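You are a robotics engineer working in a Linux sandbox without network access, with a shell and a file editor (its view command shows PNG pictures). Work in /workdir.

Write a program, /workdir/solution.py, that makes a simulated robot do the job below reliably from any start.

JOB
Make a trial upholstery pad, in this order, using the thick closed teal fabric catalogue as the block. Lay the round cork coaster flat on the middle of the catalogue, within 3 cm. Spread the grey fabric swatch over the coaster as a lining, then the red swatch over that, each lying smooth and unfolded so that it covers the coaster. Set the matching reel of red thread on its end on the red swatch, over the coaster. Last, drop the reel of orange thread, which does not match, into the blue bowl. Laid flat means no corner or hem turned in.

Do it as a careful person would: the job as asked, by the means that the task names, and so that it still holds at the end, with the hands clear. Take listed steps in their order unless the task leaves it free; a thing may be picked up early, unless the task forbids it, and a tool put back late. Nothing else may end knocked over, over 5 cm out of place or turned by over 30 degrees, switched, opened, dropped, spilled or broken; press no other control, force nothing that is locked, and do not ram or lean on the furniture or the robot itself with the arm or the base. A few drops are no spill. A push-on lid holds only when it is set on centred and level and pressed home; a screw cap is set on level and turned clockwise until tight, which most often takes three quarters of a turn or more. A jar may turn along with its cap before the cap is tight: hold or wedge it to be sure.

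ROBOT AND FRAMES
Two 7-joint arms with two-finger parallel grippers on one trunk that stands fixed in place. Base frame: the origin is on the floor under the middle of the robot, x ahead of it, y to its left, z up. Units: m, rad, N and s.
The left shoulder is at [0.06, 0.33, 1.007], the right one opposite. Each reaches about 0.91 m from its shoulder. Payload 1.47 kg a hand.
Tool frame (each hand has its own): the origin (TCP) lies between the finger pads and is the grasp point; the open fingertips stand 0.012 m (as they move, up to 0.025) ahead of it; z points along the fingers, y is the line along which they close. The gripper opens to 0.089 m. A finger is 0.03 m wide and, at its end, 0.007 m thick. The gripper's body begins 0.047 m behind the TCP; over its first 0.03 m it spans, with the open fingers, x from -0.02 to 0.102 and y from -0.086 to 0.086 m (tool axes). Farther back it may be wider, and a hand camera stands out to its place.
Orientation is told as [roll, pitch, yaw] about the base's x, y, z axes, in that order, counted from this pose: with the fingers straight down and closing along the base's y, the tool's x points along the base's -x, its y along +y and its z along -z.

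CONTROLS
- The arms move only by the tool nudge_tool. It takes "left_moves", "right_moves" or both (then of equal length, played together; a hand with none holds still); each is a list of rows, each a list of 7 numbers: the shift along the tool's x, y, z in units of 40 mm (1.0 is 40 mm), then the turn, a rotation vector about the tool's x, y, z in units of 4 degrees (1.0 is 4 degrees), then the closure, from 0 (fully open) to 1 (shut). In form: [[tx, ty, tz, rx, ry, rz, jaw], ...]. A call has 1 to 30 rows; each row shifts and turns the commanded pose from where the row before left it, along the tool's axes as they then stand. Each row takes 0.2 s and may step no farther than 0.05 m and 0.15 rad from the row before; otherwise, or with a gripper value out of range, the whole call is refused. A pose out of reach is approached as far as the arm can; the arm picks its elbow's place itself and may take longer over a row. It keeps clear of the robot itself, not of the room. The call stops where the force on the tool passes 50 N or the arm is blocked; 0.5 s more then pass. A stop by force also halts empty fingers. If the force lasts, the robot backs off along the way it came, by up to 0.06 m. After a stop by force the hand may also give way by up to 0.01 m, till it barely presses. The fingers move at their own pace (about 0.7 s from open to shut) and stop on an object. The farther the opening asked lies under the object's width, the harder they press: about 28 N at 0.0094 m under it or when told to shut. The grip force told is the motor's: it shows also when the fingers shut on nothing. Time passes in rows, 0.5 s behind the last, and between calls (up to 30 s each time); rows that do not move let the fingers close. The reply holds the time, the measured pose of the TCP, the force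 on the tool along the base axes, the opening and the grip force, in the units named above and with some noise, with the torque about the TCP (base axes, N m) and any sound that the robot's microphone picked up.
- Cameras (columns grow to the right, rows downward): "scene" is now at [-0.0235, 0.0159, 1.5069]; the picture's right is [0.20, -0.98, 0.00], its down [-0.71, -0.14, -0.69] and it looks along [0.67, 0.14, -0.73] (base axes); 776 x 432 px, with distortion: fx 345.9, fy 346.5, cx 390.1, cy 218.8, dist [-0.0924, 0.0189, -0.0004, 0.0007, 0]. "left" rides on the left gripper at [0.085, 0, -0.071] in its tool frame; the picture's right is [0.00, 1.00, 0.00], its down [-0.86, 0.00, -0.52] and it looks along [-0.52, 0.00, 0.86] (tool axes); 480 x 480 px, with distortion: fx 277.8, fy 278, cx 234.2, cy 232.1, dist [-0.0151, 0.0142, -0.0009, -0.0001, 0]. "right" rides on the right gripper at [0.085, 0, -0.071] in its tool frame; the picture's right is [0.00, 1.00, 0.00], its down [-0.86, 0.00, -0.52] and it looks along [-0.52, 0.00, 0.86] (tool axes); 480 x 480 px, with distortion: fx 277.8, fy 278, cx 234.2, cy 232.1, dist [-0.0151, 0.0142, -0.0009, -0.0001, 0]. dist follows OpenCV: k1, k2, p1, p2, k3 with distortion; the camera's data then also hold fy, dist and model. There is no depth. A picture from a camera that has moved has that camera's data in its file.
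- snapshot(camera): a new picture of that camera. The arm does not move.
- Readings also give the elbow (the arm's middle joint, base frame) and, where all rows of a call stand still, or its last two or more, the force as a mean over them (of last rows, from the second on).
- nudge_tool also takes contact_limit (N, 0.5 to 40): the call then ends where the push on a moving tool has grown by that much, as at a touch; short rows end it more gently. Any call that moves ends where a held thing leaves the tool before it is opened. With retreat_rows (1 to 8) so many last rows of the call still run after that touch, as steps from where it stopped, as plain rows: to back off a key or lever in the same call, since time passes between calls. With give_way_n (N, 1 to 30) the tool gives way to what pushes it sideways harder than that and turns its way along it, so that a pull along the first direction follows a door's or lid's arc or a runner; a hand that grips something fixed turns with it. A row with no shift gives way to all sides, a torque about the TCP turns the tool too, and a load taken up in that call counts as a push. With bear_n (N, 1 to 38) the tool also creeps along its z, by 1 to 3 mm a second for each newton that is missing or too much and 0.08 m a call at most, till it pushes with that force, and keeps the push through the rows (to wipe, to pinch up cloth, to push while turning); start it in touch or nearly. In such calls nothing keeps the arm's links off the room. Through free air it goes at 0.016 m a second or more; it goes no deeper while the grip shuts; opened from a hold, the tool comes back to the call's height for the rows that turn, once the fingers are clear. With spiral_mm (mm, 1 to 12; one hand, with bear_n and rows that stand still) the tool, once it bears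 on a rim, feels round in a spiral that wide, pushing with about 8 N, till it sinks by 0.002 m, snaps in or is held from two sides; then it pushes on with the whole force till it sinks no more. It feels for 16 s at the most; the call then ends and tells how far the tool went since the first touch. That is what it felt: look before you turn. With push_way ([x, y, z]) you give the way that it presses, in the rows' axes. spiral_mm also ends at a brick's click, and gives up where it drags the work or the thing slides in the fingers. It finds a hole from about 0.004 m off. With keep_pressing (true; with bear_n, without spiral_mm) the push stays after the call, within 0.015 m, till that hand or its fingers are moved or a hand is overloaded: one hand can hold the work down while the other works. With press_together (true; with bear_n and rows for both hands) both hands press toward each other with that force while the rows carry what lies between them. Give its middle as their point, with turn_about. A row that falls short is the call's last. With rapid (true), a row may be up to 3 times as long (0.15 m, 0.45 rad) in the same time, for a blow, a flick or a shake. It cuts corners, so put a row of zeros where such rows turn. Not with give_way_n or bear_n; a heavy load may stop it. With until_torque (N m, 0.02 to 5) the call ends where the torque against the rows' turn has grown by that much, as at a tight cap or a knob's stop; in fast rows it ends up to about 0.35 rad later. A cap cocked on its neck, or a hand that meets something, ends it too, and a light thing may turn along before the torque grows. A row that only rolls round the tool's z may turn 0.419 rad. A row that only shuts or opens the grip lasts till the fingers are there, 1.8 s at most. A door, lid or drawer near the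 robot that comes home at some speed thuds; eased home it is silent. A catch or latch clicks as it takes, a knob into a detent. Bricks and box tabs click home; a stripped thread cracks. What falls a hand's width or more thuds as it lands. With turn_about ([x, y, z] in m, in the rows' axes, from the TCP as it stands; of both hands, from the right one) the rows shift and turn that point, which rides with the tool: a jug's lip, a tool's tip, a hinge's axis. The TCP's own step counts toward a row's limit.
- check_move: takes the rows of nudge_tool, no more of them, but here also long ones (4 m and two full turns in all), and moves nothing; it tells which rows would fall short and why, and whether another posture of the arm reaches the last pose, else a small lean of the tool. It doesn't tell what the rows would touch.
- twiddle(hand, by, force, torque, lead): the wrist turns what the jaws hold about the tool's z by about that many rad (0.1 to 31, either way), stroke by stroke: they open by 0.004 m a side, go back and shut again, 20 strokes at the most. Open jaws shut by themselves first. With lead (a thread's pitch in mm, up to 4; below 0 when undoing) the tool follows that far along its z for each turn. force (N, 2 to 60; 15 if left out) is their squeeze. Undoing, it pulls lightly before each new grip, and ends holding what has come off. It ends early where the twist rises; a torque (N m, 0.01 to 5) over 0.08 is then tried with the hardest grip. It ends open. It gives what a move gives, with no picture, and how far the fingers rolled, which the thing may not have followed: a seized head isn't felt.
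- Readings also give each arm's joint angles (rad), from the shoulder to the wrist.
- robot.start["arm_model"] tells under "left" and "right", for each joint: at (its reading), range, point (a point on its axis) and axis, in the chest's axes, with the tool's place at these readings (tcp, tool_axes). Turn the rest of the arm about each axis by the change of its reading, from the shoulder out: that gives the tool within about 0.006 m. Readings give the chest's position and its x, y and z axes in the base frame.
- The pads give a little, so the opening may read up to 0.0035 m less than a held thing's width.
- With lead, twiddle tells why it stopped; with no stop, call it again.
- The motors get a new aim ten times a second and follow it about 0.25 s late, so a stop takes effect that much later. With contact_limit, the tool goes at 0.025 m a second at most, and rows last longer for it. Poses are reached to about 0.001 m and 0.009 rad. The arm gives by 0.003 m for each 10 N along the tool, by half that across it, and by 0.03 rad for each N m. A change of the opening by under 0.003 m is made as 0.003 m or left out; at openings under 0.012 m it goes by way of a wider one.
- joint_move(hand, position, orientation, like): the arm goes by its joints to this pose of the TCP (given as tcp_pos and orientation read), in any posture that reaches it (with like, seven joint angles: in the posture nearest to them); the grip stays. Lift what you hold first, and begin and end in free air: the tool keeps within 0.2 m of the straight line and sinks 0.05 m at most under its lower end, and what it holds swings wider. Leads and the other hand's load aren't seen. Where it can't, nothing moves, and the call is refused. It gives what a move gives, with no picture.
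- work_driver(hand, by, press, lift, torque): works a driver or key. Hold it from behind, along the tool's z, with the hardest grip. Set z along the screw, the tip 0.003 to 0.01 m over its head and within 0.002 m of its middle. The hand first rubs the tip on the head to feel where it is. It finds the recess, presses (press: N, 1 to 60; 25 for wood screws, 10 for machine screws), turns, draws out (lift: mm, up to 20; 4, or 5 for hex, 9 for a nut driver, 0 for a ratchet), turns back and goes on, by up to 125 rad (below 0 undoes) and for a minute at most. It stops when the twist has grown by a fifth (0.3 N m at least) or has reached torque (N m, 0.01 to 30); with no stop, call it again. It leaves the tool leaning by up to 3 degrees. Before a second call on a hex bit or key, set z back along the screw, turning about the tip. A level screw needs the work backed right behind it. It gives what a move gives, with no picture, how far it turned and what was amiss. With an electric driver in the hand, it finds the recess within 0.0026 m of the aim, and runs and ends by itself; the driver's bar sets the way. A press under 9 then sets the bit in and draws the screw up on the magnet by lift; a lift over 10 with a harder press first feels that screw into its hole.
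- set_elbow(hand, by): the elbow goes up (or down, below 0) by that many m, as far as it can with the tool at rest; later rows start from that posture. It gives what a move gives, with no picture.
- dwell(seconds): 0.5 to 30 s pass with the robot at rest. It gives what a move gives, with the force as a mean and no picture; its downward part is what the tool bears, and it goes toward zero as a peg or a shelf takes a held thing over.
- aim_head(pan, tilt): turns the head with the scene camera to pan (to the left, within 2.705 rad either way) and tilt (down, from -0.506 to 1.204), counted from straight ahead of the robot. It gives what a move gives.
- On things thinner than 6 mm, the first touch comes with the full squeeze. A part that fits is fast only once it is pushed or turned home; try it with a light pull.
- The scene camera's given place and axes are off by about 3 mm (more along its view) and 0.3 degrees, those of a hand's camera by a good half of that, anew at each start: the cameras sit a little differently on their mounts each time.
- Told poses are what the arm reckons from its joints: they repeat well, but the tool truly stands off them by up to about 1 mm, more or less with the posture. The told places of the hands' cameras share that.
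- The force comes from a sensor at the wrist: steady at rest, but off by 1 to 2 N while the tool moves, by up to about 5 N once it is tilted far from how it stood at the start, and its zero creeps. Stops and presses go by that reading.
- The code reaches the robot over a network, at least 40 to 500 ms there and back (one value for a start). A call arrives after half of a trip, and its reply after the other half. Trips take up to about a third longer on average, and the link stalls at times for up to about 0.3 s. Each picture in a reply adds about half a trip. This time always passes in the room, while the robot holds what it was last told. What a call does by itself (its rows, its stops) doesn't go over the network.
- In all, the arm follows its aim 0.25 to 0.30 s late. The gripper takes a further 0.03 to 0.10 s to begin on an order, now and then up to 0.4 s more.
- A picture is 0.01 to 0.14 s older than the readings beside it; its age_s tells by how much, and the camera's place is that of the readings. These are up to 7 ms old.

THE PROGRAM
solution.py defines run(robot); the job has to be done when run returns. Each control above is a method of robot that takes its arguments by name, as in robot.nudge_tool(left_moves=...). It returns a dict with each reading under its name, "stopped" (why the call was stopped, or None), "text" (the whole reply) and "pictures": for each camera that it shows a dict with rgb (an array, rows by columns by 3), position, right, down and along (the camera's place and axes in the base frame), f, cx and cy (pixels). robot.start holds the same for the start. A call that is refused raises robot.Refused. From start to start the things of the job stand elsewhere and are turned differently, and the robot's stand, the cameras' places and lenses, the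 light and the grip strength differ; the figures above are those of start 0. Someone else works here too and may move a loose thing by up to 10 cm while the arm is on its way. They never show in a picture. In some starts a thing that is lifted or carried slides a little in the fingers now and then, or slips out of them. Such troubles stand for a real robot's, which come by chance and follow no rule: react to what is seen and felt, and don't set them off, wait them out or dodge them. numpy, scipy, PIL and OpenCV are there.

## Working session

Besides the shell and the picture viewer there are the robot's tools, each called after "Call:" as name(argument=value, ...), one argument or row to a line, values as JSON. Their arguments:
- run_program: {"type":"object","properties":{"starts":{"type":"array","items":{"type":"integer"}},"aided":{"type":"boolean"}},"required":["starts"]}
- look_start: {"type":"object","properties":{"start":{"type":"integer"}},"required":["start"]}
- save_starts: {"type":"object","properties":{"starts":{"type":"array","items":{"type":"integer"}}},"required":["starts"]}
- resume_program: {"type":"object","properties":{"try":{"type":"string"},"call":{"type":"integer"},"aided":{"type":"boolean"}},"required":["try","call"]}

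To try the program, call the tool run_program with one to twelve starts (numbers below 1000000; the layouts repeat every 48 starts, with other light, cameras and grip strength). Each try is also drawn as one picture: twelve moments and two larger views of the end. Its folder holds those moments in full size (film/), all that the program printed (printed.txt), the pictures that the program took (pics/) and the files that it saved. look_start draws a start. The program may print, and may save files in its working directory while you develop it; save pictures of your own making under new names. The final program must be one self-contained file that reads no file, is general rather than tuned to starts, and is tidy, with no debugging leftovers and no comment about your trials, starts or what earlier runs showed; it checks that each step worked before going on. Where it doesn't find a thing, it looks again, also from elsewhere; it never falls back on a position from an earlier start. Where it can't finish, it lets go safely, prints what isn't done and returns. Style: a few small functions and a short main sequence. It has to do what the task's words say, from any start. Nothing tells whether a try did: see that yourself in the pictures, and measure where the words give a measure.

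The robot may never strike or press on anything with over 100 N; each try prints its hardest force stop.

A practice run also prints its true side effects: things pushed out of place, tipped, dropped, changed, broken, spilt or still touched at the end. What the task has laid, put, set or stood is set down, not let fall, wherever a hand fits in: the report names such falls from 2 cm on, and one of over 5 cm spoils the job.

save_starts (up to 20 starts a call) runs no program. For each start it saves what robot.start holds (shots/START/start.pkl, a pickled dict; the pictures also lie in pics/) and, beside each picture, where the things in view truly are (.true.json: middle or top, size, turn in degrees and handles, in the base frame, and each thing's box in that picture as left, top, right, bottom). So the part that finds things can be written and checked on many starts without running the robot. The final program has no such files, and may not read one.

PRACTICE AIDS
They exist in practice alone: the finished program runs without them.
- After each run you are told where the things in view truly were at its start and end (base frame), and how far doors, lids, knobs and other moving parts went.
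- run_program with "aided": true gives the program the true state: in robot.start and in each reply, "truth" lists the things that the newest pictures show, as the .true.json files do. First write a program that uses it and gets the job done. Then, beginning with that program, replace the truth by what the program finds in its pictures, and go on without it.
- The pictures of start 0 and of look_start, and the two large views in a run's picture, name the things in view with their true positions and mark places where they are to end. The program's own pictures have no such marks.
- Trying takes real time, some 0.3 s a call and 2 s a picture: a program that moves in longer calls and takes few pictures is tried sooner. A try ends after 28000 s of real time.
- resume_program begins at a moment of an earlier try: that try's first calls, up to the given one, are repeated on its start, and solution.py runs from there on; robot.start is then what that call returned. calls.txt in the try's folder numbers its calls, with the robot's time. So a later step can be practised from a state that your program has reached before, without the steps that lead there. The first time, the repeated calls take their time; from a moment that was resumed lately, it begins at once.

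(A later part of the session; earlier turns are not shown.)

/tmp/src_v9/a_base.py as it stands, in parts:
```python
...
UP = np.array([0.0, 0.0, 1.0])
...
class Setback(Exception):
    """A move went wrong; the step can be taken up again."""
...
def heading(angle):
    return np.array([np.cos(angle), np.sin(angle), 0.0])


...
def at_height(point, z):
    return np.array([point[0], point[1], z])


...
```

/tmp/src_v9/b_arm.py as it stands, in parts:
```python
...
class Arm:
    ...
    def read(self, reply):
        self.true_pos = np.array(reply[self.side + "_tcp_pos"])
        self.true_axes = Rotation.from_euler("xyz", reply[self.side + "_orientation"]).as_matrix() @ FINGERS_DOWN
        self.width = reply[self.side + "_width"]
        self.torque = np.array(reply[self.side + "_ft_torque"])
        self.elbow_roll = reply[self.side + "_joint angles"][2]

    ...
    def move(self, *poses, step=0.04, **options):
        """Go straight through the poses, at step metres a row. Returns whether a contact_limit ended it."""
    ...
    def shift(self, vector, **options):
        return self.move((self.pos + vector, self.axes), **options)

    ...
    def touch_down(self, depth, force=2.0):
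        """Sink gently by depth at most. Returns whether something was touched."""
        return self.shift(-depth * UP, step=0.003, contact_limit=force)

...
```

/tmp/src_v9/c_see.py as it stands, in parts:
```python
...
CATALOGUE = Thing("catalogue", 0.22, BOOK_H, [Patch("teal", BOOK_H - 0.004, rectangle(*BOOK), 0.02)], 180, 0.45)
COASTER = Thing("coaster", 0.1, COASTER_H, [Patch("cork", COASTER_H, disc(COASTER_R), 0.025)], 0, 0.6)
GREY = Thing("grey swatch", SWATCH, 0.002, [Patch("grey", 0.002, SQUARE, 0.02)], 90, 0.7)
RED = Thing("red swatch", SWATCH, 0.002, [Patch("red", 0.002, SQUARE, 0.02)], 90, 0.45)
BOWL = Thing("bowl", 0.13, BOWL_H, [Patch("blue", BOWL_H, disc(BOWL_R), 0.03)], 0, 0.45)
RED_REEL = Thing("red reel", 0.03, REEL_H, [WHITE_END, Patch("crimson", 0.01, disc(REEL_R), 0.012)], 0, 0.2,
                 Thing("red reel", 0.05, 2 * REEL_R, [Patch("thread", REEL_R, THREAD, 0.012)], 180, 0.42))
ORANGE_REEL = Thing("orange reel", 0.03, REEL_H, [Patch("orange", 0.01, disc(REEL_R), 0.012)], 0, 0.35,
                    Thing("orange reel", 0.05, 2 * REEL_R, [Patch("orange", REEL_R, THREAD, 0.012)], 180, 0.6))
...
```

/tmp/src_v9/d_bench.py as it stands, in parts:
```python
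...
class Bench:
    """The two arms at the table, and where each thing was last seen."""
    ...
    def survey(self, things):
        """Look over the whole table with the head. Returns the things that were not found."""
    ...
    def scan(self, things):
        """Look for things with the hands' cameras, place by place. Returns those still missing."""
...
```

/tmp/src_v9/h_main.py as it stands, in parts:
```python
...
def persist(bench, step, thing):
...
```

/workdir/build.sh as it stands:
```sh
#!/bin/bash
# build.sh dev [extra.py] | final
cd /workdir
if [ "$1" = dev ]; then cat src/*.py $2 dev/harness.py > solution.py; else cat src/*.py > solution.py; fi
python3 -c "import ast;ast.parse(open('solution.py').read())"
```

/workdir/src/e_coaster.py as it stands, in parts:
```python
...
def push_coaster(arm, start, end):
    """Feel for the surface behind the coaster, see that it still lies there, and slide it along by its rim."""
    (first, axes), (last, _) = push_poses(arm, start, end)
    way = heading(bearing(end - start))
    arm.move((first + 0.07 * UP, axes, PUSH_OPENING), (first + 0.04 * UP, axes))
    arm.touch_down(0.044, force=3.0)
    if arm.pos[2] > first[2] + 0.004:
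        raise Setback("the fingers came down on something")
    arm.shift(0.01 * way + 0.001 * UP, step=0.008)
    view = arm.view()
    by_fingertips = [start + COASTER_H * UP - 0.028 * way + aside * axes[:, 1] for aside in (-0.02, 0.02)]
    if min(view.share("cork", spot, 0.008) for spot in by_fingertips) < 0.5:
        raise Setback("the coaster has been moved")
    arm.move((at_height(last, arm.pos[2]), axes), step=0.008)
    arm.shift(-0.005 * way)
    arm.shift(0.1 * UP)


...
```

Call:
run_program(
  starts=[172,161,103,173,146,107],
  aided=true,
)

```text
start 172: the program ran to its end; ended at 102 s after 47 calls; force stops 0; side effects: none; picture: runs/072_start172/film.png
truly, at the start (base frame, m): coaster middle [0.661, 0.385, 0.753], turned 10.0 degrees; fabric catalogue middle [0.574, 0.146, 0.764], turned -126.0 degrees; fabric swatch middle [0.796, 0.039, 0.751], its own corners [[0.729, 0.103, 0.751], [0.733, -0.026, 0.751], [0.862, -0.024, 0.751], [0.858, 0.105, 0.751]], 100% lying open; coaster top [0.661, 0.385, 0.756], turned 10.0 degrees; fabric swatch middle [0.796, -0.121, 0.751], its own corners [[0.734, -0.052, 0.752], [0.728, -0.182, 0.751], [0.857, -0.189, 0.751], [0.863, -0.059, 0.751]], 100% lying open; thread spool middle [0.463, -0.383, 0.771], turned -70.0 degrees; thread spool middle [0.496, -0.227, 0.771], turned 119.0 degrees; slop bowl middle [0.622, -0.251, 0.793], turned 35.0 degrees; spare sofa leg middle [0.8, -0.31, 0.879], turned -86.0 degrees; fabric catalogue cover middle [0.577, 0.144, 0.776], turned to -0.0 degrees (shut 0.0, open 178.0)
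truly, at the end (base frame, m): coaster middle [0.575, 0.144, 0.781], turned 44.0 degrees; fabric catalogue middle [0.574, 0.146, 0.764], turned -126.0 degrees; fabric swatch middle [0.796, 0.039, 0.751], its own corners [[0.729, 0.103, 0.751], [0.733, -0.026, 0.751], [0.862, -0.024, 0.751], [0.858, 0.105, 0.751]], 100% lying open; coaster top [0.575, 0.144, 0.784], turned 44.0 degrees; fabric swatch middle [0.796, -0.121, 0.751], its own corners [[0.734, -0.052, 0.752], [0.728, -0.182, 0.751], [0.857, -0.189, 0.751], [0.863, -0.059, 0.751]], 100% lying open; thread spool middle [0.463, -0.383, 0.771], turned -70.0 degrees; thread spool middle [0.496, -0.227, 0.771], turned 119.0 degrees; slop bowl middle [0.622, -0.251, 0.793], turned 35.0 degrees; fabric catalogue cover middle [0.577, 0.144, 0.776], turned to -0.0 degrees (shut 0.0, open 178.0); fabric swatch middle [0.796, 0.199, 0.751], its own corners [[0.736, 0.27, 0.751], [0.726, 0.141, 0.751], [0.855, 0.129, 0.751], [0.865, 0.258, 0.752]], 100% lying open; fabric swatch middle [0.779, 0.367, 0.751], its own corners [[0.711, 0.429, 0.751], [0.717, 0.3, 0.751], [0.847, 0.305, 0.751], [0.84, 0.434, 0.751]], 100% lying open; sewing drawer middle [0.67, -0.003, 0.637], slid to 0.0 (shut 0.0, open 0.32)
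truly, parts that move: fabric catalogue cover turns from 0 (shut) to 178 (open) degrees: -0 at the start, -0 to -0 on the way, -0 at the end; sewing drawer slides from 0 (shut) to 320 (open) mm: 0 at the start, 0 to 0 on the way, 0 at the end; sticky lint roll turns from 0 (shut) to 360 (open) degrees: -0 at the start, -0 to -0 on the way, -0 at the end

start 161: the program ran to its end; ended at 95 s after 59 calls; force stops 0; side effects: none; picture: runs/072_start161/film.png
truly, at the start (base frame, m): coaster middle [0.631, 0.46, 0.753], turned -89.0 degrees; fabric catalogue middle [0.582, 0.278, 0.764], turned -3.0 degrees; fabric swatch middle [0.796, 0.139, 0.751], its own corners [[0.729, 0.203, 0.751], [0.733, 0.074, 0.751], [0.862, 0.076, 0.751], [0.858, 0.205, 0.751]], 100% lying open; coaster top [0.631, 0.46, 0.756], turned -89.0 degrees; fabric swatch middle [0.796, -0.021, 0.751], its own corners [[0.734, 0.047, 0.752], [0.728, -0.082, 0.751], [0.857, -0.089, 0.751], [0.863, 0.04, 0.751]], 100% lying open; thread spool middle [0.592, -0.128, 0.771], turned 96.0 degrees; thread spool middle [0.472, 0.014, 0.771], turned 7.0 degrees; slop bowl middle [0.602, -0.279, 0.793], turned -146.0 degrees
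truly, at the end (base frame, m): coaster middle [0.587, 0.277, 0.781], turned -62.0 degrees; fabric catalogue middle [0.582, 0.278, 0.764], turned -3.0 degrees; fabric swatch middle [0.796, 0.139, 0.751], its own corners [[0.729, 0.203, 0.751], [0.733, 0.074, 0.751], [0.862, 0.076, 0.751], [0.858, 0.205, 0.751]], 100% lying open; coaster top [0.587, 0.277, 0.784], turned -62.0 degrees; fabric swatch middle [0.796, -0.021, 0.751], its own corners [[0.734, 0.047, 0.752], [0.728, -0.082, 0.751], [0.857, -0.089, 0.751], [0.863, 0.04, 0.751]], 100% lying open; thread spool middle [0.592, -0.128, 0.771], turned 96.0 degrees; thread spool middle [0.472, 0.014, 0.771], turned 7.0 degrees; slop bowl middle [0.602, -0.279, 0.793], turned -146.0 degrees; fabric catalogue cover middle [0.582, 0.282, 0.776], turned to -0.0 degrees (shut 0.0, open 178.0); fabric swatch middle [0.796, 0.299, 0.751], its own corners [[0.736, 0.37, 0.751], [0.726, 0.24, 0.751], [0.855, 0.229, 0.751], [0.865, 0.358, 0.752]], 100% lying open; fabric swatch middle [0.796, 0.459, 0.751], its own corners [[0.728, 0.522, 0.751], [0.734, 0.392, 0.751], [0.863, 0.397, 0.751], [0.857, 0.526, 0.751]], 100% lying open; sewing drawer middle [0.67, 0.097, 0.637], slid to 0.0 (shut 0.0, open 0.32)
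truly, parts that move: fabric catalogue cover turns from 0 (shut) to 178 (open) degrees: -0 at the start, -0 to -0 on the way, -0 at the end; sewing drawer slides from 0 (shut) to 320 (open) mm: 0 at the start, 0 to 0 on the way, 0 at the end; sticky lint roll turns from 0 (shut) to 360 (open) degrees: -0 at the start, -0 to -0 on the way, -0 at the end

start 103: the program ran to its end; ended at 90 s after 48 calls; force stops 0; side effects: none; picture: runs/072_start103/film.png
truly, at the start (base frame, m): coaster middle [0.663, 0.301, 0.753], turned 46.0 degrees; fabric catalogue middle [0.572, -0.091, 0.764], turned -91.0 degrees; fabric swatch middle [0.846, 0.089, 0.751], its own corners [[0.779, 0.153, 0.751], [0.783, 0.024, 0.751], [0.912, 0.026, 0.751], [0.908, 0.155, 0.751]], 100% lying open; coaster top [0.663, 0.301, 0.756], turned 46.0 degrees; fabric swatch middle [0.846, -0.071, 0.751], its own corners [[0.784, -0.002, 0.752], [0.778, -0.132, 0.751], [0.907, -0.139, 0.751], [0.913, -0.009, 0.751]], 100% lying open; thread spool middle [0.586, -0.368, 0.771], turned -175.0 degrees; thread spool middle [0.697, -0.107, 0.771], turned -76.0 degrees; slop bowl middle [0.594, -0.496, 0.793], turned -147.0 degrees; fabric catalogue cover middle [0.575, -0.091, 0.776], turned to -0.0 degrees (shut 0.0, open 178.0)
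truly, at the end (base frame, m): coaster middle [0.571, -0.096, 0.781], turned 78.0 degrees; fabric catalogue middle [0.572, -0.091, 0.764], turned -91.0 degrees; fabric swatch middle [0.846, 0.089, 0.751], its own corners [[0.779, 0.153, 0.751], [0.783, 0.024, 0.751], [0.912, 0.026, 0.751], [0.908, 0.155, 0.751]], 100% lying open; coaster top [0.571, -0.096, 0.784], turned 78.0 degrees; fabric swatch middle [0.846, -0.071, 0.751], its own corners [[0.784, -0.002, 0.752], [0.778, -0.132, 0.751], [0.907, -0.139, 0.751], [0.913, -0.009, 0.751]], 100% lying open; thread spool middle [0.586, -0.368, 0.771], turned -175.0 degrees; thread spool middle [0.697, -0.107, 0.771], turned -76.0 degrees; slop bowl middle [0.594, -0.496, 0.793], turned -147.0 degrees; fabric catalogue cover middle [0.575, -0.091, 0.776], turned to -0.0 degrees (shut 0.0, open 178.0); sewing drawer middle [0.72, 0.047, 0.637], slid to 0.0 (shut 0.0, open 0.32); spare sofa leg middle [0.85, -0.26, 0.879], turned -86.0 degrees
truly, parts that move: fabric catalogue cover turns from 0 (shut) to 178 (open) degrees: -0 at the start, -0 to -0 on the way, -0 at the end; sewing drawer slides from 0 (shut) to 320 (open) mm: 0 at the start, 0 to 0 on the way, 0 at the end; sticky lint roll turns from 0 (shut) to 360 (open) degrees: -0 at the start, -0 to -0 on the way, -0 at the end

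start 173: the program ran to its end; ended at 106 s after 50 calls; force stops 0; side effects: none; picture: runs/072_start173/film.png
truly, at the start (base frame, m): coaster middle [0.634, 0.163, 0.753], turned 176.0 degrees; fabric catalogue middle [0.554, -0.077, 0.764], turned -165.0 degrees; fabric swatch middle [0.796, 0.039, 0.751], its own corners [[0.729, 0.103, 0.751], [0.733, -0.026, 0.751], [0.862, -0.024, 0.751], [0.858, 0.105, 0.751]], 100% lying open; coaster top [0.634, 0.163, 0.756], turned 176.0 degrees; fabric swatch middle [0.796, -0.121, 0.751], its own corners [[0.734, -0.053, 0.752], [0.728, -0.182, 0.751], [0.857, -0.189, 0.751], [0.863, -0.06, 0.751]], 100% lying open; thread spool middle [0.564, -0.24, 0.771], turned 28.0 degrees; thread spool middle [0.65, -0.301, 0.771], turned 136.0 degrees; slop bowl middle [0.514, -0.62, 0.793], turned -13.0 degrees; fabric catalogue cover middle [0.555, -0.08, 0.776], turned to -0.0 degrees (shut 0.0, open 178.0)
truly, at the end (base frame, m): coaster middle [0.554, -0.077, 0.781], turned -156.0 degrees; fabric catalogue middle [0.554, -0.077, 0.764], turned -165.0 degrees; fabric swatch middle [0.796, 0.039, 0.751], its own corners [[0.729, 0.103, 0.751], [0.733, -0.026, 0.751], [0.862, -0.024, 0.751], [0.858, 0.105, 0.751]], 100% lying open; coaster top [0.554, -0.077, 0.784], turned -156.0 degrees; fabric swatch middle [0.796, -0.121, 0.751], its own corners [[0.734, -0.053, 0.752], [0.728, -0.182, 0.751], [0.857, -0.189, 0.751], [0.863, -0.06, 0.751]], 100% lying open; thread spool middle [0.564, -0.24, 0.771], turned 28.0 degrees; thread spool middle [0.65, -0.301, 0.771], turned 136.0 degrees; slop bowl middle [0.514, -0.62, 0.793], turned -13.0 degrees; fabric catalogue cover middle [0.555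, -0.08, 0.776], turned to -0.0 degrees (shut 0.0, open 178.0); sewing drawer middle [0.67, -0.003, 0.637], slid to 0.0 (shut 0.0, open 0.32)
truly, parts that move: fabric catalogue cover turns from 0 (shut) to 178 (open) degrees: -0 at the start, -0 to -0 on the way, -0 at the end; sewing drawer slides from 0 (shut) to 320 (open) mm: 0 at the start, 0 to 0 on the way, 0 at the end; sticky lint roll turns from 0 (shut) to 360 (open) degrees: -0 at the start, -0 to -0 on the way, -0 at the end

start 146: the program ran to its end; ended at 88 s after 48 calls; force stops 0; side effects: none; picture: runs/072_start146/film.png
truly, at the start (base frame, m): coaster middle [0.544, 0.41, 0.753], turned -28.0 degrees; fabric catalogue middle [0.658, 0.021, 0.764], turned -91.0 degrees; fabric swatch middle [0.846, 0.139, 0.751], its own corners [[0.779, 0.203, 0.751], [0.783, 0.074, 0.751], [0.912, 0.076, 0.751], [0.908, 0.205, 0.751]], 100% lying open; coaster top [0.544, 0.41, 0.756], turned -28.0 degrees; fabric swatch middle [0.846, -0.021, 0.751], its own corners [[0.784, 0.048, 0.752], [0.778, -0.082, 0.751], [0.907, -0.089, 0.751], [0.913, 0.041, 0.751]], 100% lying open; thread spool middle [0.576, -0.253, 0.771], turned -138.0 degrees; thread spool middle [0.655, -0.287, 0.771], turned -177.0 degrees; slop bowl middle [0.619, -0.493, 0.793], turned -159.0 degrees
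truly, at the end (base frame, m): coaster middle [0.66, 0.02, 0.781], turned 7.0 degrees; fabric catalogue middle [0.658, 0.021, 0.764], turned -91.0 degrees; fabric swatch middle [0.846, 0.139, 0.751], its own corners [[0.779, 0.203, 0.751], [0.783, 0.074, 0.751], [0.912, 0.076, 0.751], [0.908, 0.205, 0.751]], 100% lying open; coaster top [0.66, 0.02, 0.784], turned 7.0 degrees; fabric swatch middle [0.846, -0.021, 0.751], its own corners [[0.784, 0.048, 0.752], [0.778, -0.082, 0.751], [0.907, -0.089, 0.751], [0.913, 0.041, 0.751]], 100% lying open; thread spool middle [0.576, -0.253, 0.771], turned -138.0 degrees; thread spool middle [0.655, -0.287, 0.771], turned -177.0 degrees; slop bowl middle [0.619, -0.493, 0.793], turned -159.0 degrees; fabric catalogue cover middle [0.661, 0.021, 0.776], turned to -0.0 degrees (shut 0.0, open 178.0); sewing drawer middle [0.72, 0.097, 0.637], slid to 0.0 (shut 0.0, open 0.32); fabric swatch middle [0.846, 0.299, 0.751], its own corners [[0.786, 0.37, 0.751], [0.776, 0.241, 0.751], [0.905, 0.229, 0.751], [0.915, 0.358, 0.752]], 100% lying open; spare sofa leg middle [0.85, -0.21, 0.879], turned -86.0 degrees; spare corner block middle [0.85, -0.21, 0.769], turned -86.0 degrees
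truly, parts that move: fabric catalogue cover turns from 0 (shut) to 178 (open) degrees: -0 at the start, -0 to -0 on the way, -0 at the end; sewing drawer slides from 0 (shut) to 320 (open) mm: 0 at the start, 0 to 0 on the way, 0 at the end; sticky lint roll turns from 0 (shut) to 360 (open) degrees: -0 at the start, -0 to -0 on the way, -0 at the end

start 107: the program ran to its end; ended at 104 s after 49 calls; force stops 0; side effects: none; picture: runs/072_start107/film.png
truly, at the start (base frame, m): coaster middle [0.66, 0.389, 0.753], turned 87.0 degrees; fabric catalogue middle [0.575, -0.053, 0.764], turned -176.0 degrees; fabric swatch middle [0.846, 0.039, 0.751], its own corners [[0.779, 0.103, 0.751], [0.783, -0.026, 0.751], [0.912, -0.024, 0.751], [0.908, 0.105, 0.751]], 100% lying open; coaster top [0.66, 0.389, 0.756], turned 87.0 degrees; fabric swatch middle [0.846, -0.121, 0.751], its own corners [[0.784, -0.053, 0.752], [0.778, -0.182, 0.751], [0.907, -0.189, 0.751], [0.913, -0.06, 0.751]], 100% lying open; thread spool middle [0.619, -0.298, 0.771], turned -30.0 degrees; thread spool middle [0.72, -0.382, 0.771], turned -88.0 degrees; slop bowl middle [0.58, -0.426, 0.793], turned 27.0 degrees; fabric catalogue cover middle [0.575, -0.056, 0.776], turned to -0.0 degrees (shut 0.0, open 178.0)
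truly, at the end (base frame, m): coaster middle [0.577, -0.054, 0.781], turned 107.0 degrees; fabric catalogue middle [0.575, -0.053, 0.764], turned -176.0 degrees; fabric swatch middle [0.846, 0.039, 0.751], its own corners [[0.779, 0.103, 0.751], [0.783, -0.026, 0.751], [0.912, -0.024, 0.751], [0.908, 0.105, 0.751]], 100% lying open; coaster top [0.577, -0.054, 0.784], turned 107.0 degrees; fabric swatch middle [0.846, -0.121, 0.751], its own corners [[0.784, -0.053, 0.752], [0.778, -0.182, 0.751], [0.907, -0.189, 0.751], [0.913, -0.06, 0.751]], 100% lying open; thread spool middle [0.619, -0.298, 0.771], turned -30.0 degrees; thread spool middle [0.72, -0.382, 0.771], turned -88.0 degrees; slop bowl middle [0.58, -0.426, 0.793], turned 27.0 degrees; fabric catalogue cover middle [0.575, -0.056, 0.776], turned to -0.0 degrees (shut 0.0, open 178.0); sewing drawer middle [0.72, -0.003, 0.637], slid to 0.0 (shut 0.0, open 0.32)
truly, parts that move: fabric catalogue cover turns from 0 (shut) to 178 (open) degrees: -0 at the start, -0 to -0 on the way, -0 at the end; sewing drawer slides from 0 (shut) to 320 (open) mm: 0 at the start, 0 to 0 on the way, 0 at the end; sticky lint roll turns from 0 (shut) to 360 (open) degrees: -0 at the start, -0 to -0 on the way, -0 at the end
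```

```bash
cd /workdir; for d in runs/072_*; do echo "== $d pushes $(grep -c '>> push_coaster' $d/log.txt)"; grep -A9 '>> push_coaster' $d/log.txt | grep -E 'nudge|RAISED' | head -12 | sed -n '2,5p;9,12p' | cut -c1-75,120-250; grep -B1 '>> scoop' $d/log.txt | head -1| cut -c1-140; done
```

```text
== runs/072_start103 pushes 1
[ 18   32.7]   nudge l [0.691 0.242 0.771] w 0.0605 F [-0.4  0.4  0.7] q [ 'contact_limit': 3.0, 'T': array([-0.08,  0.01,  0.  ])} 
[ 19   33.8]   nudge l [0.687 0.251 0.772] w 0.0605 F [0.1 0.1 0.2] q [ 0.2
[ 21   40.2]   nudge l [0.595 0.449 0.771] w 0.0605 F [-0.1  0.2  0.1] q [-
[ 22   41.0]   nudge l [0.597 0.445 0.771] w 0.0605 F [-0.2  0.3  0.2] q [-
[ 27   49.3] SEE coaster 0.97 ok [0.573 0.498 0.75 ] 0 err [ 0. -1.] centre=[0.573, 0.499, 0.753] tilt=0
== runs/072_start107 pushes 1
[ 19   40.1]   nudge l [0.713 0.352 0.771] w 0.0603 F [0.1 0.1 0.4] q [ 0.1ntact_limit': 3.0, 'T': array([0.  , 0.04, 0.  ])} 
[ 20   41.4]   nudge l [0.705 0.357 0.772] w 0.0603 F [ 0.2 -0.2  0. ] q [ 
[ 22   45.8]   nudge l [0.618 0.419 0.772] w 0.0603 F [-0.1 -0.1 -0.4] q [ 
[ 23   46.9]   nudge l [0.622 0.416 0.771] w 0.0601 F [-0.1  0.  -0.1] q [ 
[ 28   55.7] SEE coaster 0.95 ok [0.574 0.451 0.75 ] 4 err [ 0. -0.] centre=[0.574, 0.451, 0.753] tilt=0
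== runs/072_start146 pushes 1
[ 18   33.2]   nudge l [0.532 0.346 0.771] w 0.0604 F [0.  0.2 0.5] q [ 0. ntact_limit': 3.0, 'T': array([-0.02,  0.05,  0.  ])} 
[ 19   34.2]   nudge l [0.533 0.357 0.773] w 0.0604 F [ 0.1  0.1 -0.1] q [ 
[ 21   38.7]   nudge l [0.561 0.496 0.772] w 0.0604 F [0.  0.1 0.4] q [-0.2
[ 22   39.5]   nudge l [0.56  0.491 0.772] w 0.0604 F [0.3 0.3 0.1] q [-0.2
[ 27   48.0] SEE coaster 0.95 ok [0.571 0.548 0.75 ] -8 err [-1. -1.] centre=[0.572, 0.549, 0.753] tilt=0
== runs/072_start161 pushes 2
[ 18   31.6]   nudge l [0.684 0.423 0.771] w 0.0596 F [-0.3 -0.2  0.6] q [-'contact_limit': 3.0, 'T': array([0.02, 0.  , 0.01])} 
[ 19   32.6]   nudge l [0.676 0.429 0.772] w 0.0596 F [ 0.2 -0.5  0.1] q [-
[ 20   32.6] << RAISED push_coaster Setback('the coaster has been moved')
[ 21   34.2]   nudge l [0.676 0.429 0.771] w 0.0828 F [ 0.2 -0.4  0.1] q [-
[ 30   49.3]   nudge l [0.608 0.432 0.771] w 0.06 F [ 0.2 -0.3  0.8] q [-0.ontact_limit': 3.0, 'T': array([0.06, 0.02, 0.  ])} 
[ 31   50.3]   nudge l [0.603 0.44  0.772] w 0.06 F [ 0.  -0.4  0.1] q [-0.
[ 33   53.4]   nudge l [0.554 0.508 0.772] w 0.06 F [ 0.2 -0.2 -0.1] q [-0.
[ 34   54.2]   nudge l [0.556 0.504 0.771] w 0.06 F [ 0.1 -0.2  0.1] q [-0.
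[ 39   60.2] SEE coaster 0.95 ok [0.521 0.553 0.75 ] 6 err [1. 1.] centre=[0.52, 0.552, 0.753] tilt=0
== runs/072_start172 pushes 1
[ 18   41.2]   nudge l [0.722 0.356 0.771] w 0.0601 F [-0.2  0.1  1.3] q [ 'contact_limit': 3.0, 'T': array([ 0.01, -0.04,  0.01])} 
[ 19   42.5]   nudge l [0.713 0.361 0.772] w 0.0601 F [ 0.2 -0.2  0.6] q [-
[ 21   48.4]   nudge l [0.572 0.426 0.773] w 0.0601 F [ 0.2 -0.5  0.3] q [-
[ 22   49.6]   nudge l [0.577 0.424 0.772] w 0.0601 F [-0.1 -0.2  0.6] q [-
[ 27   57.4] SEE coaster 0.95 ok [0.525 0.449 0.75 ] 12 err [ 1. -1.] centre=[0.524, 0.45, 0.753] tilt=0
== runs/072_start173 pushes 1
[ 19   41.0]   nudge l [0.656 0.104 0.771] w 0.0605 F [-0.6 -0.1  0.6] q [ 'contact_limit': 3.0, 'T': array([ 0.03, -0.08,  0.01])} 
[ 20   42.9]   nudge l [0.652 0.113 0.772] w 0.0605 F [ 0.  -0.2  0.3] q [ 
[ 22   50.0]   nudge l [0.566 0.334 0.772] w 0.0605 F [-0.1 -0.2  0.3] q [ 
[ 23   52.7]   nudge l [0.541 0.399 0.772] w 0.0605 F [-0.2 -0.3  0. ] q [-
[ 29   61.9] SEE coaster 0.95 ok [0.521 0.45  0.75 ] -2 err [-0.  0.] centre=[0.521, 0.45, 0.753] tilt=0
```

```bash
cd /workdir; python3 - <<'E'
p='src/e_coaster.py'
s=open(p).read()
s=s.replace('''    arm.touch_down(0.044, force=3.0)
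    if arm.pos[2] > first[2] + 0.004:
        raise Setback("the fingers came down on something")
    arm.shift(0.01 * way + 0.001 * UP, step=0.008)
''','''    touched = arm.touch_down(0.044, force=3.0)
    level = arm.pos[2] + 0.001 if touched else first[2] + 0.0025
    if level > first[2] + 0.005:
        raise Setback("the fingers came down on something")
    arm.move(*[(at_height(first + ahead * way, level), axes) for ahead in (0.0, 0.01)], step=0.008)
''')
s=s.replace('''    arm.move((at_height(last, arm.pos[2]), axes), step=0.008)''','''    arm.move((at_height(last, level), axes), step=0.008)''')
open(p,'w').write(s)
E
sed -n 22,52p src/e_coaster.py
cat > dev/x11.py <<'E'

_set_down = set_coaster_down
def set_coaster_down(arm, centre, azimuth):
    rng = np.random.default_rng(int(abs(centre[0]) * 1e4))
    off = rng.uniform(0.025, 0.055) * heading(rng.uniform(0, 6.28))
    arm.shift(off, step=0.015)
    _set_down(arm, centre + off, azimuth)
def _experiment(robot):
    bench = Bench(robot)
    bench.scan(bench.survey([CATALOGUE, COASTER, GREY, RED, RED_REEL, ORANGE_REEL, BOWL]))
    persist(bench, lay_coaster, COASTER)
def _verdict(robot): pass
E
./build.sh dev dev/x11.py
```

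```text
def push_poses(arm, start, end):
    """Where the hand begins and ends to slide the coaster, cradled between the open fingertips."""
    way = heading(bearing(end - start))
    axes = aim(arm.outward(start) + wrap(bearing(way) - arm.outward(start), np.pi))
    behind = np.sqrt(COASTER_R ** 2 - PUSH_OPENING ** 2 / 4) + 0.015
    return [tips_at(place - behind * way, axes, PUSH_OPENING) for place in (start - 0.01 * way, end)]


def push_coaster(arm, start, end):
    """Feel for the surface behind the coaster, see that it still lies there, and slide it along by its rim."""
    (first, axes), (last, _) = push_poses(arm, start, end)
    way = heading(bearing(end - start))
    arm.move((first + 0.07 * UP, axes, PUSH_OPENING), (first + 0.04 * UP, axes))
    touched = arm.touch_down(0.044, force=3.0)
    level = arm.pos[2] + 0.001 if touched else first[2] + 0.0025
    if level > first[2] + 0.005:
        raise Setback("the fingers came down on something")
    arm.move(*[(at_height(first + ahead * way, level), axes) for ahead in (0.0, 0.01)], step=0.008)
    view = arm.view()
    by_fingertips = [start + COASTER_H * UP - 0.028 * way + aside * axes[:, 1] for aside in (-0.02, 0.02)]
    if min(view.share("cork", spot, 0.008) for spot in by_fingertips) < 0.5:
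        raise Setback("the coaster has been moved")
    arm.move((at_height(last, level), axes), step=0.008)
    arm.shift(-0.005 * way)
    arm.shift(0.1 * UP)


def drag_coaster(arm, start, way):
    """Draw the coaster some way along by fingertips on its top, where there is no room behind it."""
```

Call:
run_program(
  starts=[154,114,149,167,153,110],
  aided=true,
)

```text
start 154: the program ran to its end; ended at 147 s after 71 calls; force stops 0; side effects: none; picture: runs/073_start154/film.png
truly, at the start (base frame, m): coaster middle [0.711, 0.282, 0.753], turned -87.0 degrees; fabric catalogue middle [0.595, 0.049, 0.764], turned -90.0 degrees; fabric swatch middle [0.846, 0.089, 0.751], its own corners [[0.779, 0.153, 0.751], [0.783, 0.024, 0.751], [0.912, 0.026, 0.751], [0.908, 0.155, 0.751]], 100% lying open; coaster top [0.711, 0.282, 0.756], turned -87.0 degrees; fabric swatch middle [0.846, -0.071, 0.751], its own corners [[0.784, -0.003, 0.752], [0.778, -0.132, 0.751], [0.907, -0.139, 0.751], [0.913, -0.01, 0.751]], 100% lying open; thread spool middle [0.505, -0.251, 0.771], turned -31.0 degrees; thread spool middle [0.554, -0.311, 0.771], turned -132.0 degrees; slop bowl middle [0.608, -0.479, 0.793], turned 131.0 degrees; fabric catalogue cover middle [0.598, 0.049, 0.776], turned to -0.0 degrees (shut 0.0, open 178.0)
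truly, at the end (base frame, m): coaster middle [0.6, 0.049, 0.781], turned -62.0 degrees; fabric catalogue middle [0.595, 0.049, 0.764], turned -90.0 degrees; fabric swatch middle [0.846, 0.089, 0.751], its own corners [[0.779, 0.153, 0.751], [0.783, 0.024, 0.751], [0.912, 0.026, 0.751], [0.908, 0.155, 0.751]], 100% lying open; coaster top [0.6, 0.049, 0.784], turned -62.0 degrees; fabric swatch middle [0.846, -0.071, 0.751], its own corners [[0.784, -0.003, 0.752], [0.778, -0.132, 0.751], [0.907, -0.139, 0.751], [0.913, -0.01, 0.751]], 100% lying open; thread spool middle [0.505, -0.251, 0.771], turned -31.0 degrees; thread spool middle [0.554, -0.311, 0.771], turned -132.0 degrees; slop bowl middle [0.608, -0.479, 0.793], turned 131.0 degrees; fabric catalogue cover middle [0.598, 0.049, 0.776], turned to -0.0 degrees (shut 0.0, open 178.0); sewing drawer middle [0.72, 0.047, 0.637], slid to 0.0 (shut 0.0, open 0.32); fabric swatch middle [0.846, 0.249, 0.751], its own corners [[0.786, 0.32, 0.751], [0.776, 0.19, 0.751], [0.905, 0.179, 0.751], [0.915, 0.308, 0.752]], 100% lying open
truly, parts that move: fabric catalogue cover turns from 0 (shut) to 178 (open) degrees: -0 at the start, -0 to -0 on the way, -0 at the end; sewing drawer slides from 0 (shut) to 320 (open) mm: 0 at the start, 0 to 0 on the way, 0 at the end; sticky lint roll turns from 0 (shut) to 360 (open) degrees: -0 at the start, -0 to -0 on the way, -0 at the end

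start 114: the program ran to its end; ended at 111 s after 62 calls; force stops 0; side effects: none; picture: runs/073_start114/film.png
truly, at the start (base frame, m): coaster middle [0.56, 0.315, 0.753], turned -57.0 degrees; fabric catalogue middle [0.587, -0.09, 0.764], turned 13.0 degrees; fabric swatch middle [0.796, 0.039, 0.751], its own corners [[0.729, 0.103, 0.751], [0.733, -0.026, 0.751], [0.862, -0.024, 0.751], [0.858, 0.105, 0.751]], 100% lying open; coaster top [0.56, 0.315, 0.756], turned -57.0 degrees; fabric swatch middle [0.796, -0.121, 0.751], its own corners [[0.734, -0.053, 0.752], [0.728, -0.182, 0.751], [0.857, -0.189, 0.751], [0.863, -0.06, 0.751]], 100% lying open; thread spool middle [0.693, -0.319, 0.771], turned -123.0 degrees; thread spool middle [0.612, -0.234, 0.771], turned -36.0 degrees; slop bowl middle [0.553, -0.359, 0.793], turned -11.0 degrees; fabric catalogue cover middle [0.587, -0.086, 0.776], turned to -0.0 degrees (shut 0.0, open 178.0)
truly, at the end (base frame, m): coaster middle [0.587, -0.091, 0.781], turned -27.0 degrees; fabric catalogue middle [0.587, -0.09, 0.764], turned 13.0 degrees; fabric swatch middle [0.796, 0.039, 0.751], its own corners [[0.729, 0.103, 0.751], [0.733, -0.026, 0.751], [0.862, -0.024, 0.751], [0.858, 0.105, 0.751]], 100% lying open; coaster top [0.587, -0.091, 0.784], turned -27.0 degrees; fabric swatch middle [0.796, -0.121, 0.751], its own corners [[0.734, -0.053, 0.752], [0.728, -0.182, 0.751], [0.857, -0.189, 0.751], [0.863, -0.06, 0.751]], 100% lying open; thread spool middle [0.693, -0.319, 0.771], turned -123.0 degrees; thread spool middle [0.612, -0.234, 0.771], turned -36.0 degrees; slop bowl middle [0.553, -0.359, 0.793], turned -11.0 degrees; fabric catalogue cover middle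 [0.587, -0.086, 0.776], turned to -0.0 degrees (shut 0.0, open 178.0); sewing drawer middle [0.67, -0.003, 0.637], slid to 0.0 (shut 0.0, open 0.32); spare sofa leg middle [0.8, -0.31, 0.879], turned -86.0 degrees
truly, parts that move: fabric catalogue cover turns from 0 (shut) to 178 (open) degrees: -0 at the start, -0 to -0 on the way, -0 at the end; sewing drawer slides from 0 (shut) to 320 (open) mm: 0 at the start, 0 to 0 on the way, 0 at the end; sticky lint roll turns from 0 (shut) to 360 (open) degrees: -0 at the start, -0 to -0 on the way, -0 at the end

start 149: the program ran to its end; ended at 113 s after 62 calls; force stops 0; side effects: none; picture: runs/073_start149/film.png
truly, at the start (base frame, m): coaster middle [0.643, 0.293, 0.753], turned -49.0 degrees; fabric catalogue middle [0.581, -0.08, 0.764], turned -64.0 degrees; fabric swatch middle [0.846, 0.039, 0.751], its own corners [[0.779, 0.103, 0.751], [0.783, -0.026, 0.751], [0.912, -0.024, 0.751], [0.908, 0.105, 0.751]], 100% lying open; coaster top [0.643, 0.293, 0.756], turned -49.0 degrees; fabric swatch middle [0.846, -0.121, 0.751], its own corners [[0.784, -0.053, 0.752], [0.778, -0.182, 0.751], [0.907, -0.189, 0.751], [0.913, -0.06, 0.751]], 100% lying open; thread spool middle [0.746, -0.205, 0.771], turned -121.0 degrees; thread spool middle [0.64, -0.358, 0.771], turned 117.0 degrees; slop bowl middle [0.558, -0.515, 0.793], turned 97.0 degrees; fabric catalogue cover middle [0.584, -0.078, 0.776], turned to -0.0 degrees (shut 0.0, open 178.0)
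truly, at the end (base frame, m): coaster middle [0.582, -0.081, 0.781], turned -31.0 degrees; fabric catalogue middle [0.581, -0.08, 0.764], turned -64.0 degrees; fabric swatch middle [0.846, 0.039, 0.751], its own corners [[0.779, 0.103, 0.751], [0.783, -0.026, 0.751], [0.912, -0.024, 0.751], [0.908, 0.105, 0.751]], 100% lying open; coaster top [0.582, -0.081, 0.784], turned -31.0 degrees; fabric swatch middle [0.846, -0.121, 0.751], its own corners [[0.784, -0.053, 0.752], [0.778, -0.182, 0.751], [0.907, -0.189, 0.751], [0.913, -0.06, 0.751]], 100% lying open; thread spool middle [0.746, -0.205, 0.771], turned -121.0 degrees; thread spool middle [0.64, -0.358, 0.771], turned 117.0 degrees; slop bowl middle [0.558, -0.515, 0.793], turned 97.0 degrees; fabric catalogue cover middle [0.584, -0.078, 0.776], turned to -0.0 degrees (shut 0.0, open 178.0); sewing drawer middle [0.72, -0.003, 0.637], slid to 0.0 (shut 0.0, open 0.32)
truly, parts that move: fabric catalogue cover turns from 0 (shut) to 178 (open) degrees: -0 at the start, -0 to -0 on the way, -0 at the end; sewing drawer slides from 0 (shut) to 320 (open) mm: 0 at the start, 0 to 0 on the way, 0 at the end; sticky lint roll turns from 0 (shut) to 360 (open) degrees: -0 at the start, -0 to -0 on the way, -0 at the end

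start 167: the program ran to its end; ended at 107 s after 63 calls; force stops 0; side effects: none; picture: runs/073_start167/film.png
truly, at the start (base frame, m): coaster middle [0.56, 0.466, 0.753], turned -94.0 degrees; fabric catalogue middle [0.556, 0.046, 0.764], turned -124.0 degrees; fabric swatch middle [0.796, 0.089, 0.751], its own corners [[0.729, 0.153, 0.751], [0.733, 0.024, 0.751], [0.862, 0.026, 0.751], [0.858, 0.155, 0.751]], 100% lying open; coaster top [0.56, 0.466, 0.756], turned -94.0 degrees; fabric swatch middle [0.796, -0.071, 0.751], its own corners [[0.734, -0.002, 0.752], [0.728, -0.132, 0.751], [0.857, -0.139, 0.751], [0.863, -0.009, 0.751]], 100% lying open; thread spool middle [0.688, -0.27, 0.771], turned 18.0 degrees; thread spool middle [0.7, -0.137, 0.771], turned -10.0 degrees; slop bowl middle [0.525, -0.366, 0.793], turned -39.0 degrees; fabric catalogue cover middle [0.559, 0.044, 0.776], turned to -0.0 degrees (shut 0.0, open 178.0)
truly, at the end (base frame, m): coaster middle [0.556, 0.045, 0.781], turned -65.0 degrees; fabric catalogue middle [0.556, 0.046, 0.764], turned -124.0 degrees; fabric swatch middle [0.796, 0.089, 0.751], its own corners [[0.729, 0.153, 0.751], [0.733, 0.024, 0.751], [0.862, 0.026, 0.751], [0.858, 0.155, 0.751]], 100% lying open; coaster top [0.556, 0.045, 0.784], turned -65.0 degrees; fabric swatch middle [0.796, -0.071, 0.751], its own corners [[0.734, -0.002, 0.752], [0.728, -0.132, 0.751], [0.857, -0.139, 0.751], [0.863, -0.009, 0.751]], 100% lying open; thread spool middle [0.688, -0.27, 0.771], turned 18.0 degrees; thread spool middle [0.7, -0.137, 0.771], turned -10.0 degrees; slop bowl middle [0.525, -0.366, 0.793], turned -39.0 degrees; fabric catalogue cover middle [0.559, 0.044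, 0.776], turned to -0.0 degrees (shut 0.0, open 178.0); sewing drawer middle [0.67, 0.047, 0.637], slid to 0.0 (shut 0.0, open 0.32); fabric swatch middle [0.796, 0.249, 0.751], its own corners [[0.736, 0.32, 0.751], [0.726, 0.191, 0.751], [0.855, 0.179, 0.751], [0.865, 0.308, 0.752]], 100% lying open
truly, parts that move: fabric catalogue cover turns from 0 (shut) to 178 (open) degrees: -0 at the start, -0 to -0 on the way, -0 at the end; sewing drawer slides from 0 (shut) to 320 (open) mm: 0 at the start, 0 to 0 on the way, 0 at the end; sticky lint roll turns from 0 (shut) to 360 (open) degrees: -0 at the start, -0 to -0 on the way, -0 at the end

start 153: the program ran to its end; ended at 116 s after 63 calls; force stops 0; side effects: none; picture: runs/073_start153/film.png
truly, at the start (base frame, m): coaster middle [0.472, 0.295, 0.753], turned 172.0 degrees; fabric catalogue middle [0.483, 0.025, 0.764], turned 79.0 degrees; fabric swatch middle [0.746, 0.089, 0.751], its own corners [[0.679, 0.153, 0.751], [0.683, 0.024, 0.751], [0.812, 0.026, 0.751], [0.808, 0.155, 0.751]], 100% lying open; coaster top [0.472, 0.295, 0.756], turned 172.0 degrees; fabric swatch middle [0.746, -0.071, 0.751], its own corners [[0.684, -0.003, 0.752], [0.678, -0.132, 0.751], [0.807, -0.139, 0.751], [0.813, -0.01, 0.751]], 100% lying open; thread spool middle [0.638, -0.241, 0.771], turned -56.0 degrees; thread spool middle [0.542, -0.157, 0.771], turned 52.0 degrees; slop bowl middle [0.463, -0.338, 0.793], turned -171.0 degrees; fabric catalogue cover middle [0.48, 0.025, 0.776], turned to -0.0 degrees (shut 0.0, open 178.0)
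truly, at the end (base frame, m): coaster middle [0.481, 0.026, 0.781], turned -172.0 degrees; fabric catalogue middle [0.483, 0.025, 0.764], turned 79.0 degrees; fabric swatch middle [0.746, 0.089, 0.751], its own corners [[0.679, 0.153, 0.751], [0.683, 0.024, 0.751], [0.812, 0.026, 0.751], [0.808, 0.155, 0.751]], 100% lying open; coaster top [0.481, 0.026, 0.784], turned -172.0 degrees; fabric swatch middle [0.746, -0.071, 0.751], its own corners [[0.684, -0.003, 0.752], [0.678, -0.132, 0.751], [0.807, -0.139, 0.751], [0.813, -0.01, 0.751]], 100% lying open; thread spool middle [0.638, -0.241, 0.771], turned -56.0 degrees; thread spool middle [0.542, -0.157, 0.771], turned 52.0 degrees; slop bowl middle [0.463, -0.338, 0.793], turned -171.0 degrees; fabric catalogue cover middle [0.48, 0.025, 0.776], turned to -0.0 degrees (shut 0.0, open 178.0); sewing drawer middle [0.62, 0.047, 0.637], slid to 0.0 (shut 0.0, open 0.32)
truly, parts that move: fabric catalogue cover turns from 0 (shut) to 178 (open) degrees: -0 at the start, -0 to -0 on the way, -0 at the end; sewing drawer slides from 0 (shut) to 320 (open) mm: 0 at the start, 0 to 0 on the way, 0 at the end; sticky lint roll turns from 0 (shut) to 360 (open) degrees: -0 at the start, -0 to -0 on the way, -0 at the end

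start 110: the program ran to its end; ended at 134 s after 63 calls; force stops 0; side effects: none; picture: runs/073_start110/film.png
truly, at the start (base frame, m): coaster middle [0.489, 0.301, 0.753], turned 132.0 degrees; fabric catalogue middle [0.497, 0.068, 0.764], turned 135.0 degrees; fabric swatch middle [0.746, 0.139, 0.751], its own corners [[0.679, 0.203, 0.751], [0.683, 0.074, 0.751], [0.812, 0.076, 0.751], [0.808, 0.205, 0.751]], 100% lying open; coaster top [0.489, 0.301, 0.756], turned 132.0 degrees; fabric swatch middle [0.746, -0.021, 0.751], its own corners [[0.684, 0.048, 0.752], [0.678, -0.082, 0.751], [0.807, -0.089, 0.751], [0.813, 0.041, 0.751]], 100% lying open; thread spool middle [0.451, -0.125, 0.771], turned 176.0 degrees; thread spool middle [0.441, -0.271, 0.771], turned -29.0 degrees; slop bowl middle [0.516, -0.535, 0.793], turned 156.0 degrees; fabric catalogue cover middle [0.495, 0.066, 0.776], turned to -0.0 degrees (shut 0.0, open 178.0)
truly, at the end (base frame, m): coaster middle [0.497, 0.069, 0.781], turned 151.0 degrees; fabric catalogue middle [0.497, 0.068, 0.764], turned 135.0 degrees; fabric swatch middle [0.746, 0.139, 0.751], its own corners [[0.679, 0.203, 0.751], [0.683, 0.074, 0.751], [0.812, 0.076, 0.751], [0.808, 0.205, 0.751]], 100% lying open; coaster top [0.497, 0.069, 0.784], turned 151.0 degrees; fabric swatch middle [0.746, -0.021, 0.751], its own corners [[0.684, 0.048, 0.752], [0.678, -0.082, 0.751], [0.807, -0.089, 0.751], [0.813, 0.041, 0.751]], 100% lying open; thread spool middle [0.451, -0.125, 0.771], turned 176.0 degrees; thread spool middle [0.441, -0.271, 0.771], turned -29.0 degrees; slop bowl middle [0.516, -0.535, 0.793], turned 156.0 degrees; fabric catalogue cover middle [0.495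, 0.066, 0.776], turned to -0.0 degrees (shut 0.0, open 178.0); sewing drawer middle [0.62, 0.097, 0.637], slid to 0.0 (shut 0.0, open 0.32)
truly, parts that move: fabric catalogue cover turns from 0 (shut) to 178 (open) degrees: -0 at the start, -0 to -0 on the way, -0 at the end; sewing drawer slides from 0 (shut) to 320 (open) mm: 0 at the start, 0 to 0 on the way, 0 at the end; sticky lint roll turns from 0 (shut) to 360 (open) degrees: -0 at the start, -0 to -0 on the way, -0 at the end; left light switch rocker turns from -7 (shut) to 7 (open) degrees: 7 at the start, 7 to 7 on the way, 7 at the end; right light switch rocker turns from -7 (shut) to 7 (open) degrees: 7 at the start, 7 to 7 on the way, 7 at the end
```

```bash
cd /workdir; ./build.sh final; rm -rf /tmp/src_v10; cp -r src /tmp/src_v10; md5sum solution.py; wc -l solution.py; grep -n "truth\|open(\|pickle\|_log" solution.py; python3 -m pyflakes solution.py 2>&1 | head; awk 'length>120' solution.py | wc -l
```

```text
5096c19fc9a774b6e5e4b0c415a039ad  solution.py
1113 solution.py
726:def lies_open(view, thing, swatch):
872:    flat = lies_open(bench.latest_view, thing, swatch)
python3.13: No module named pyflakes
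0
```

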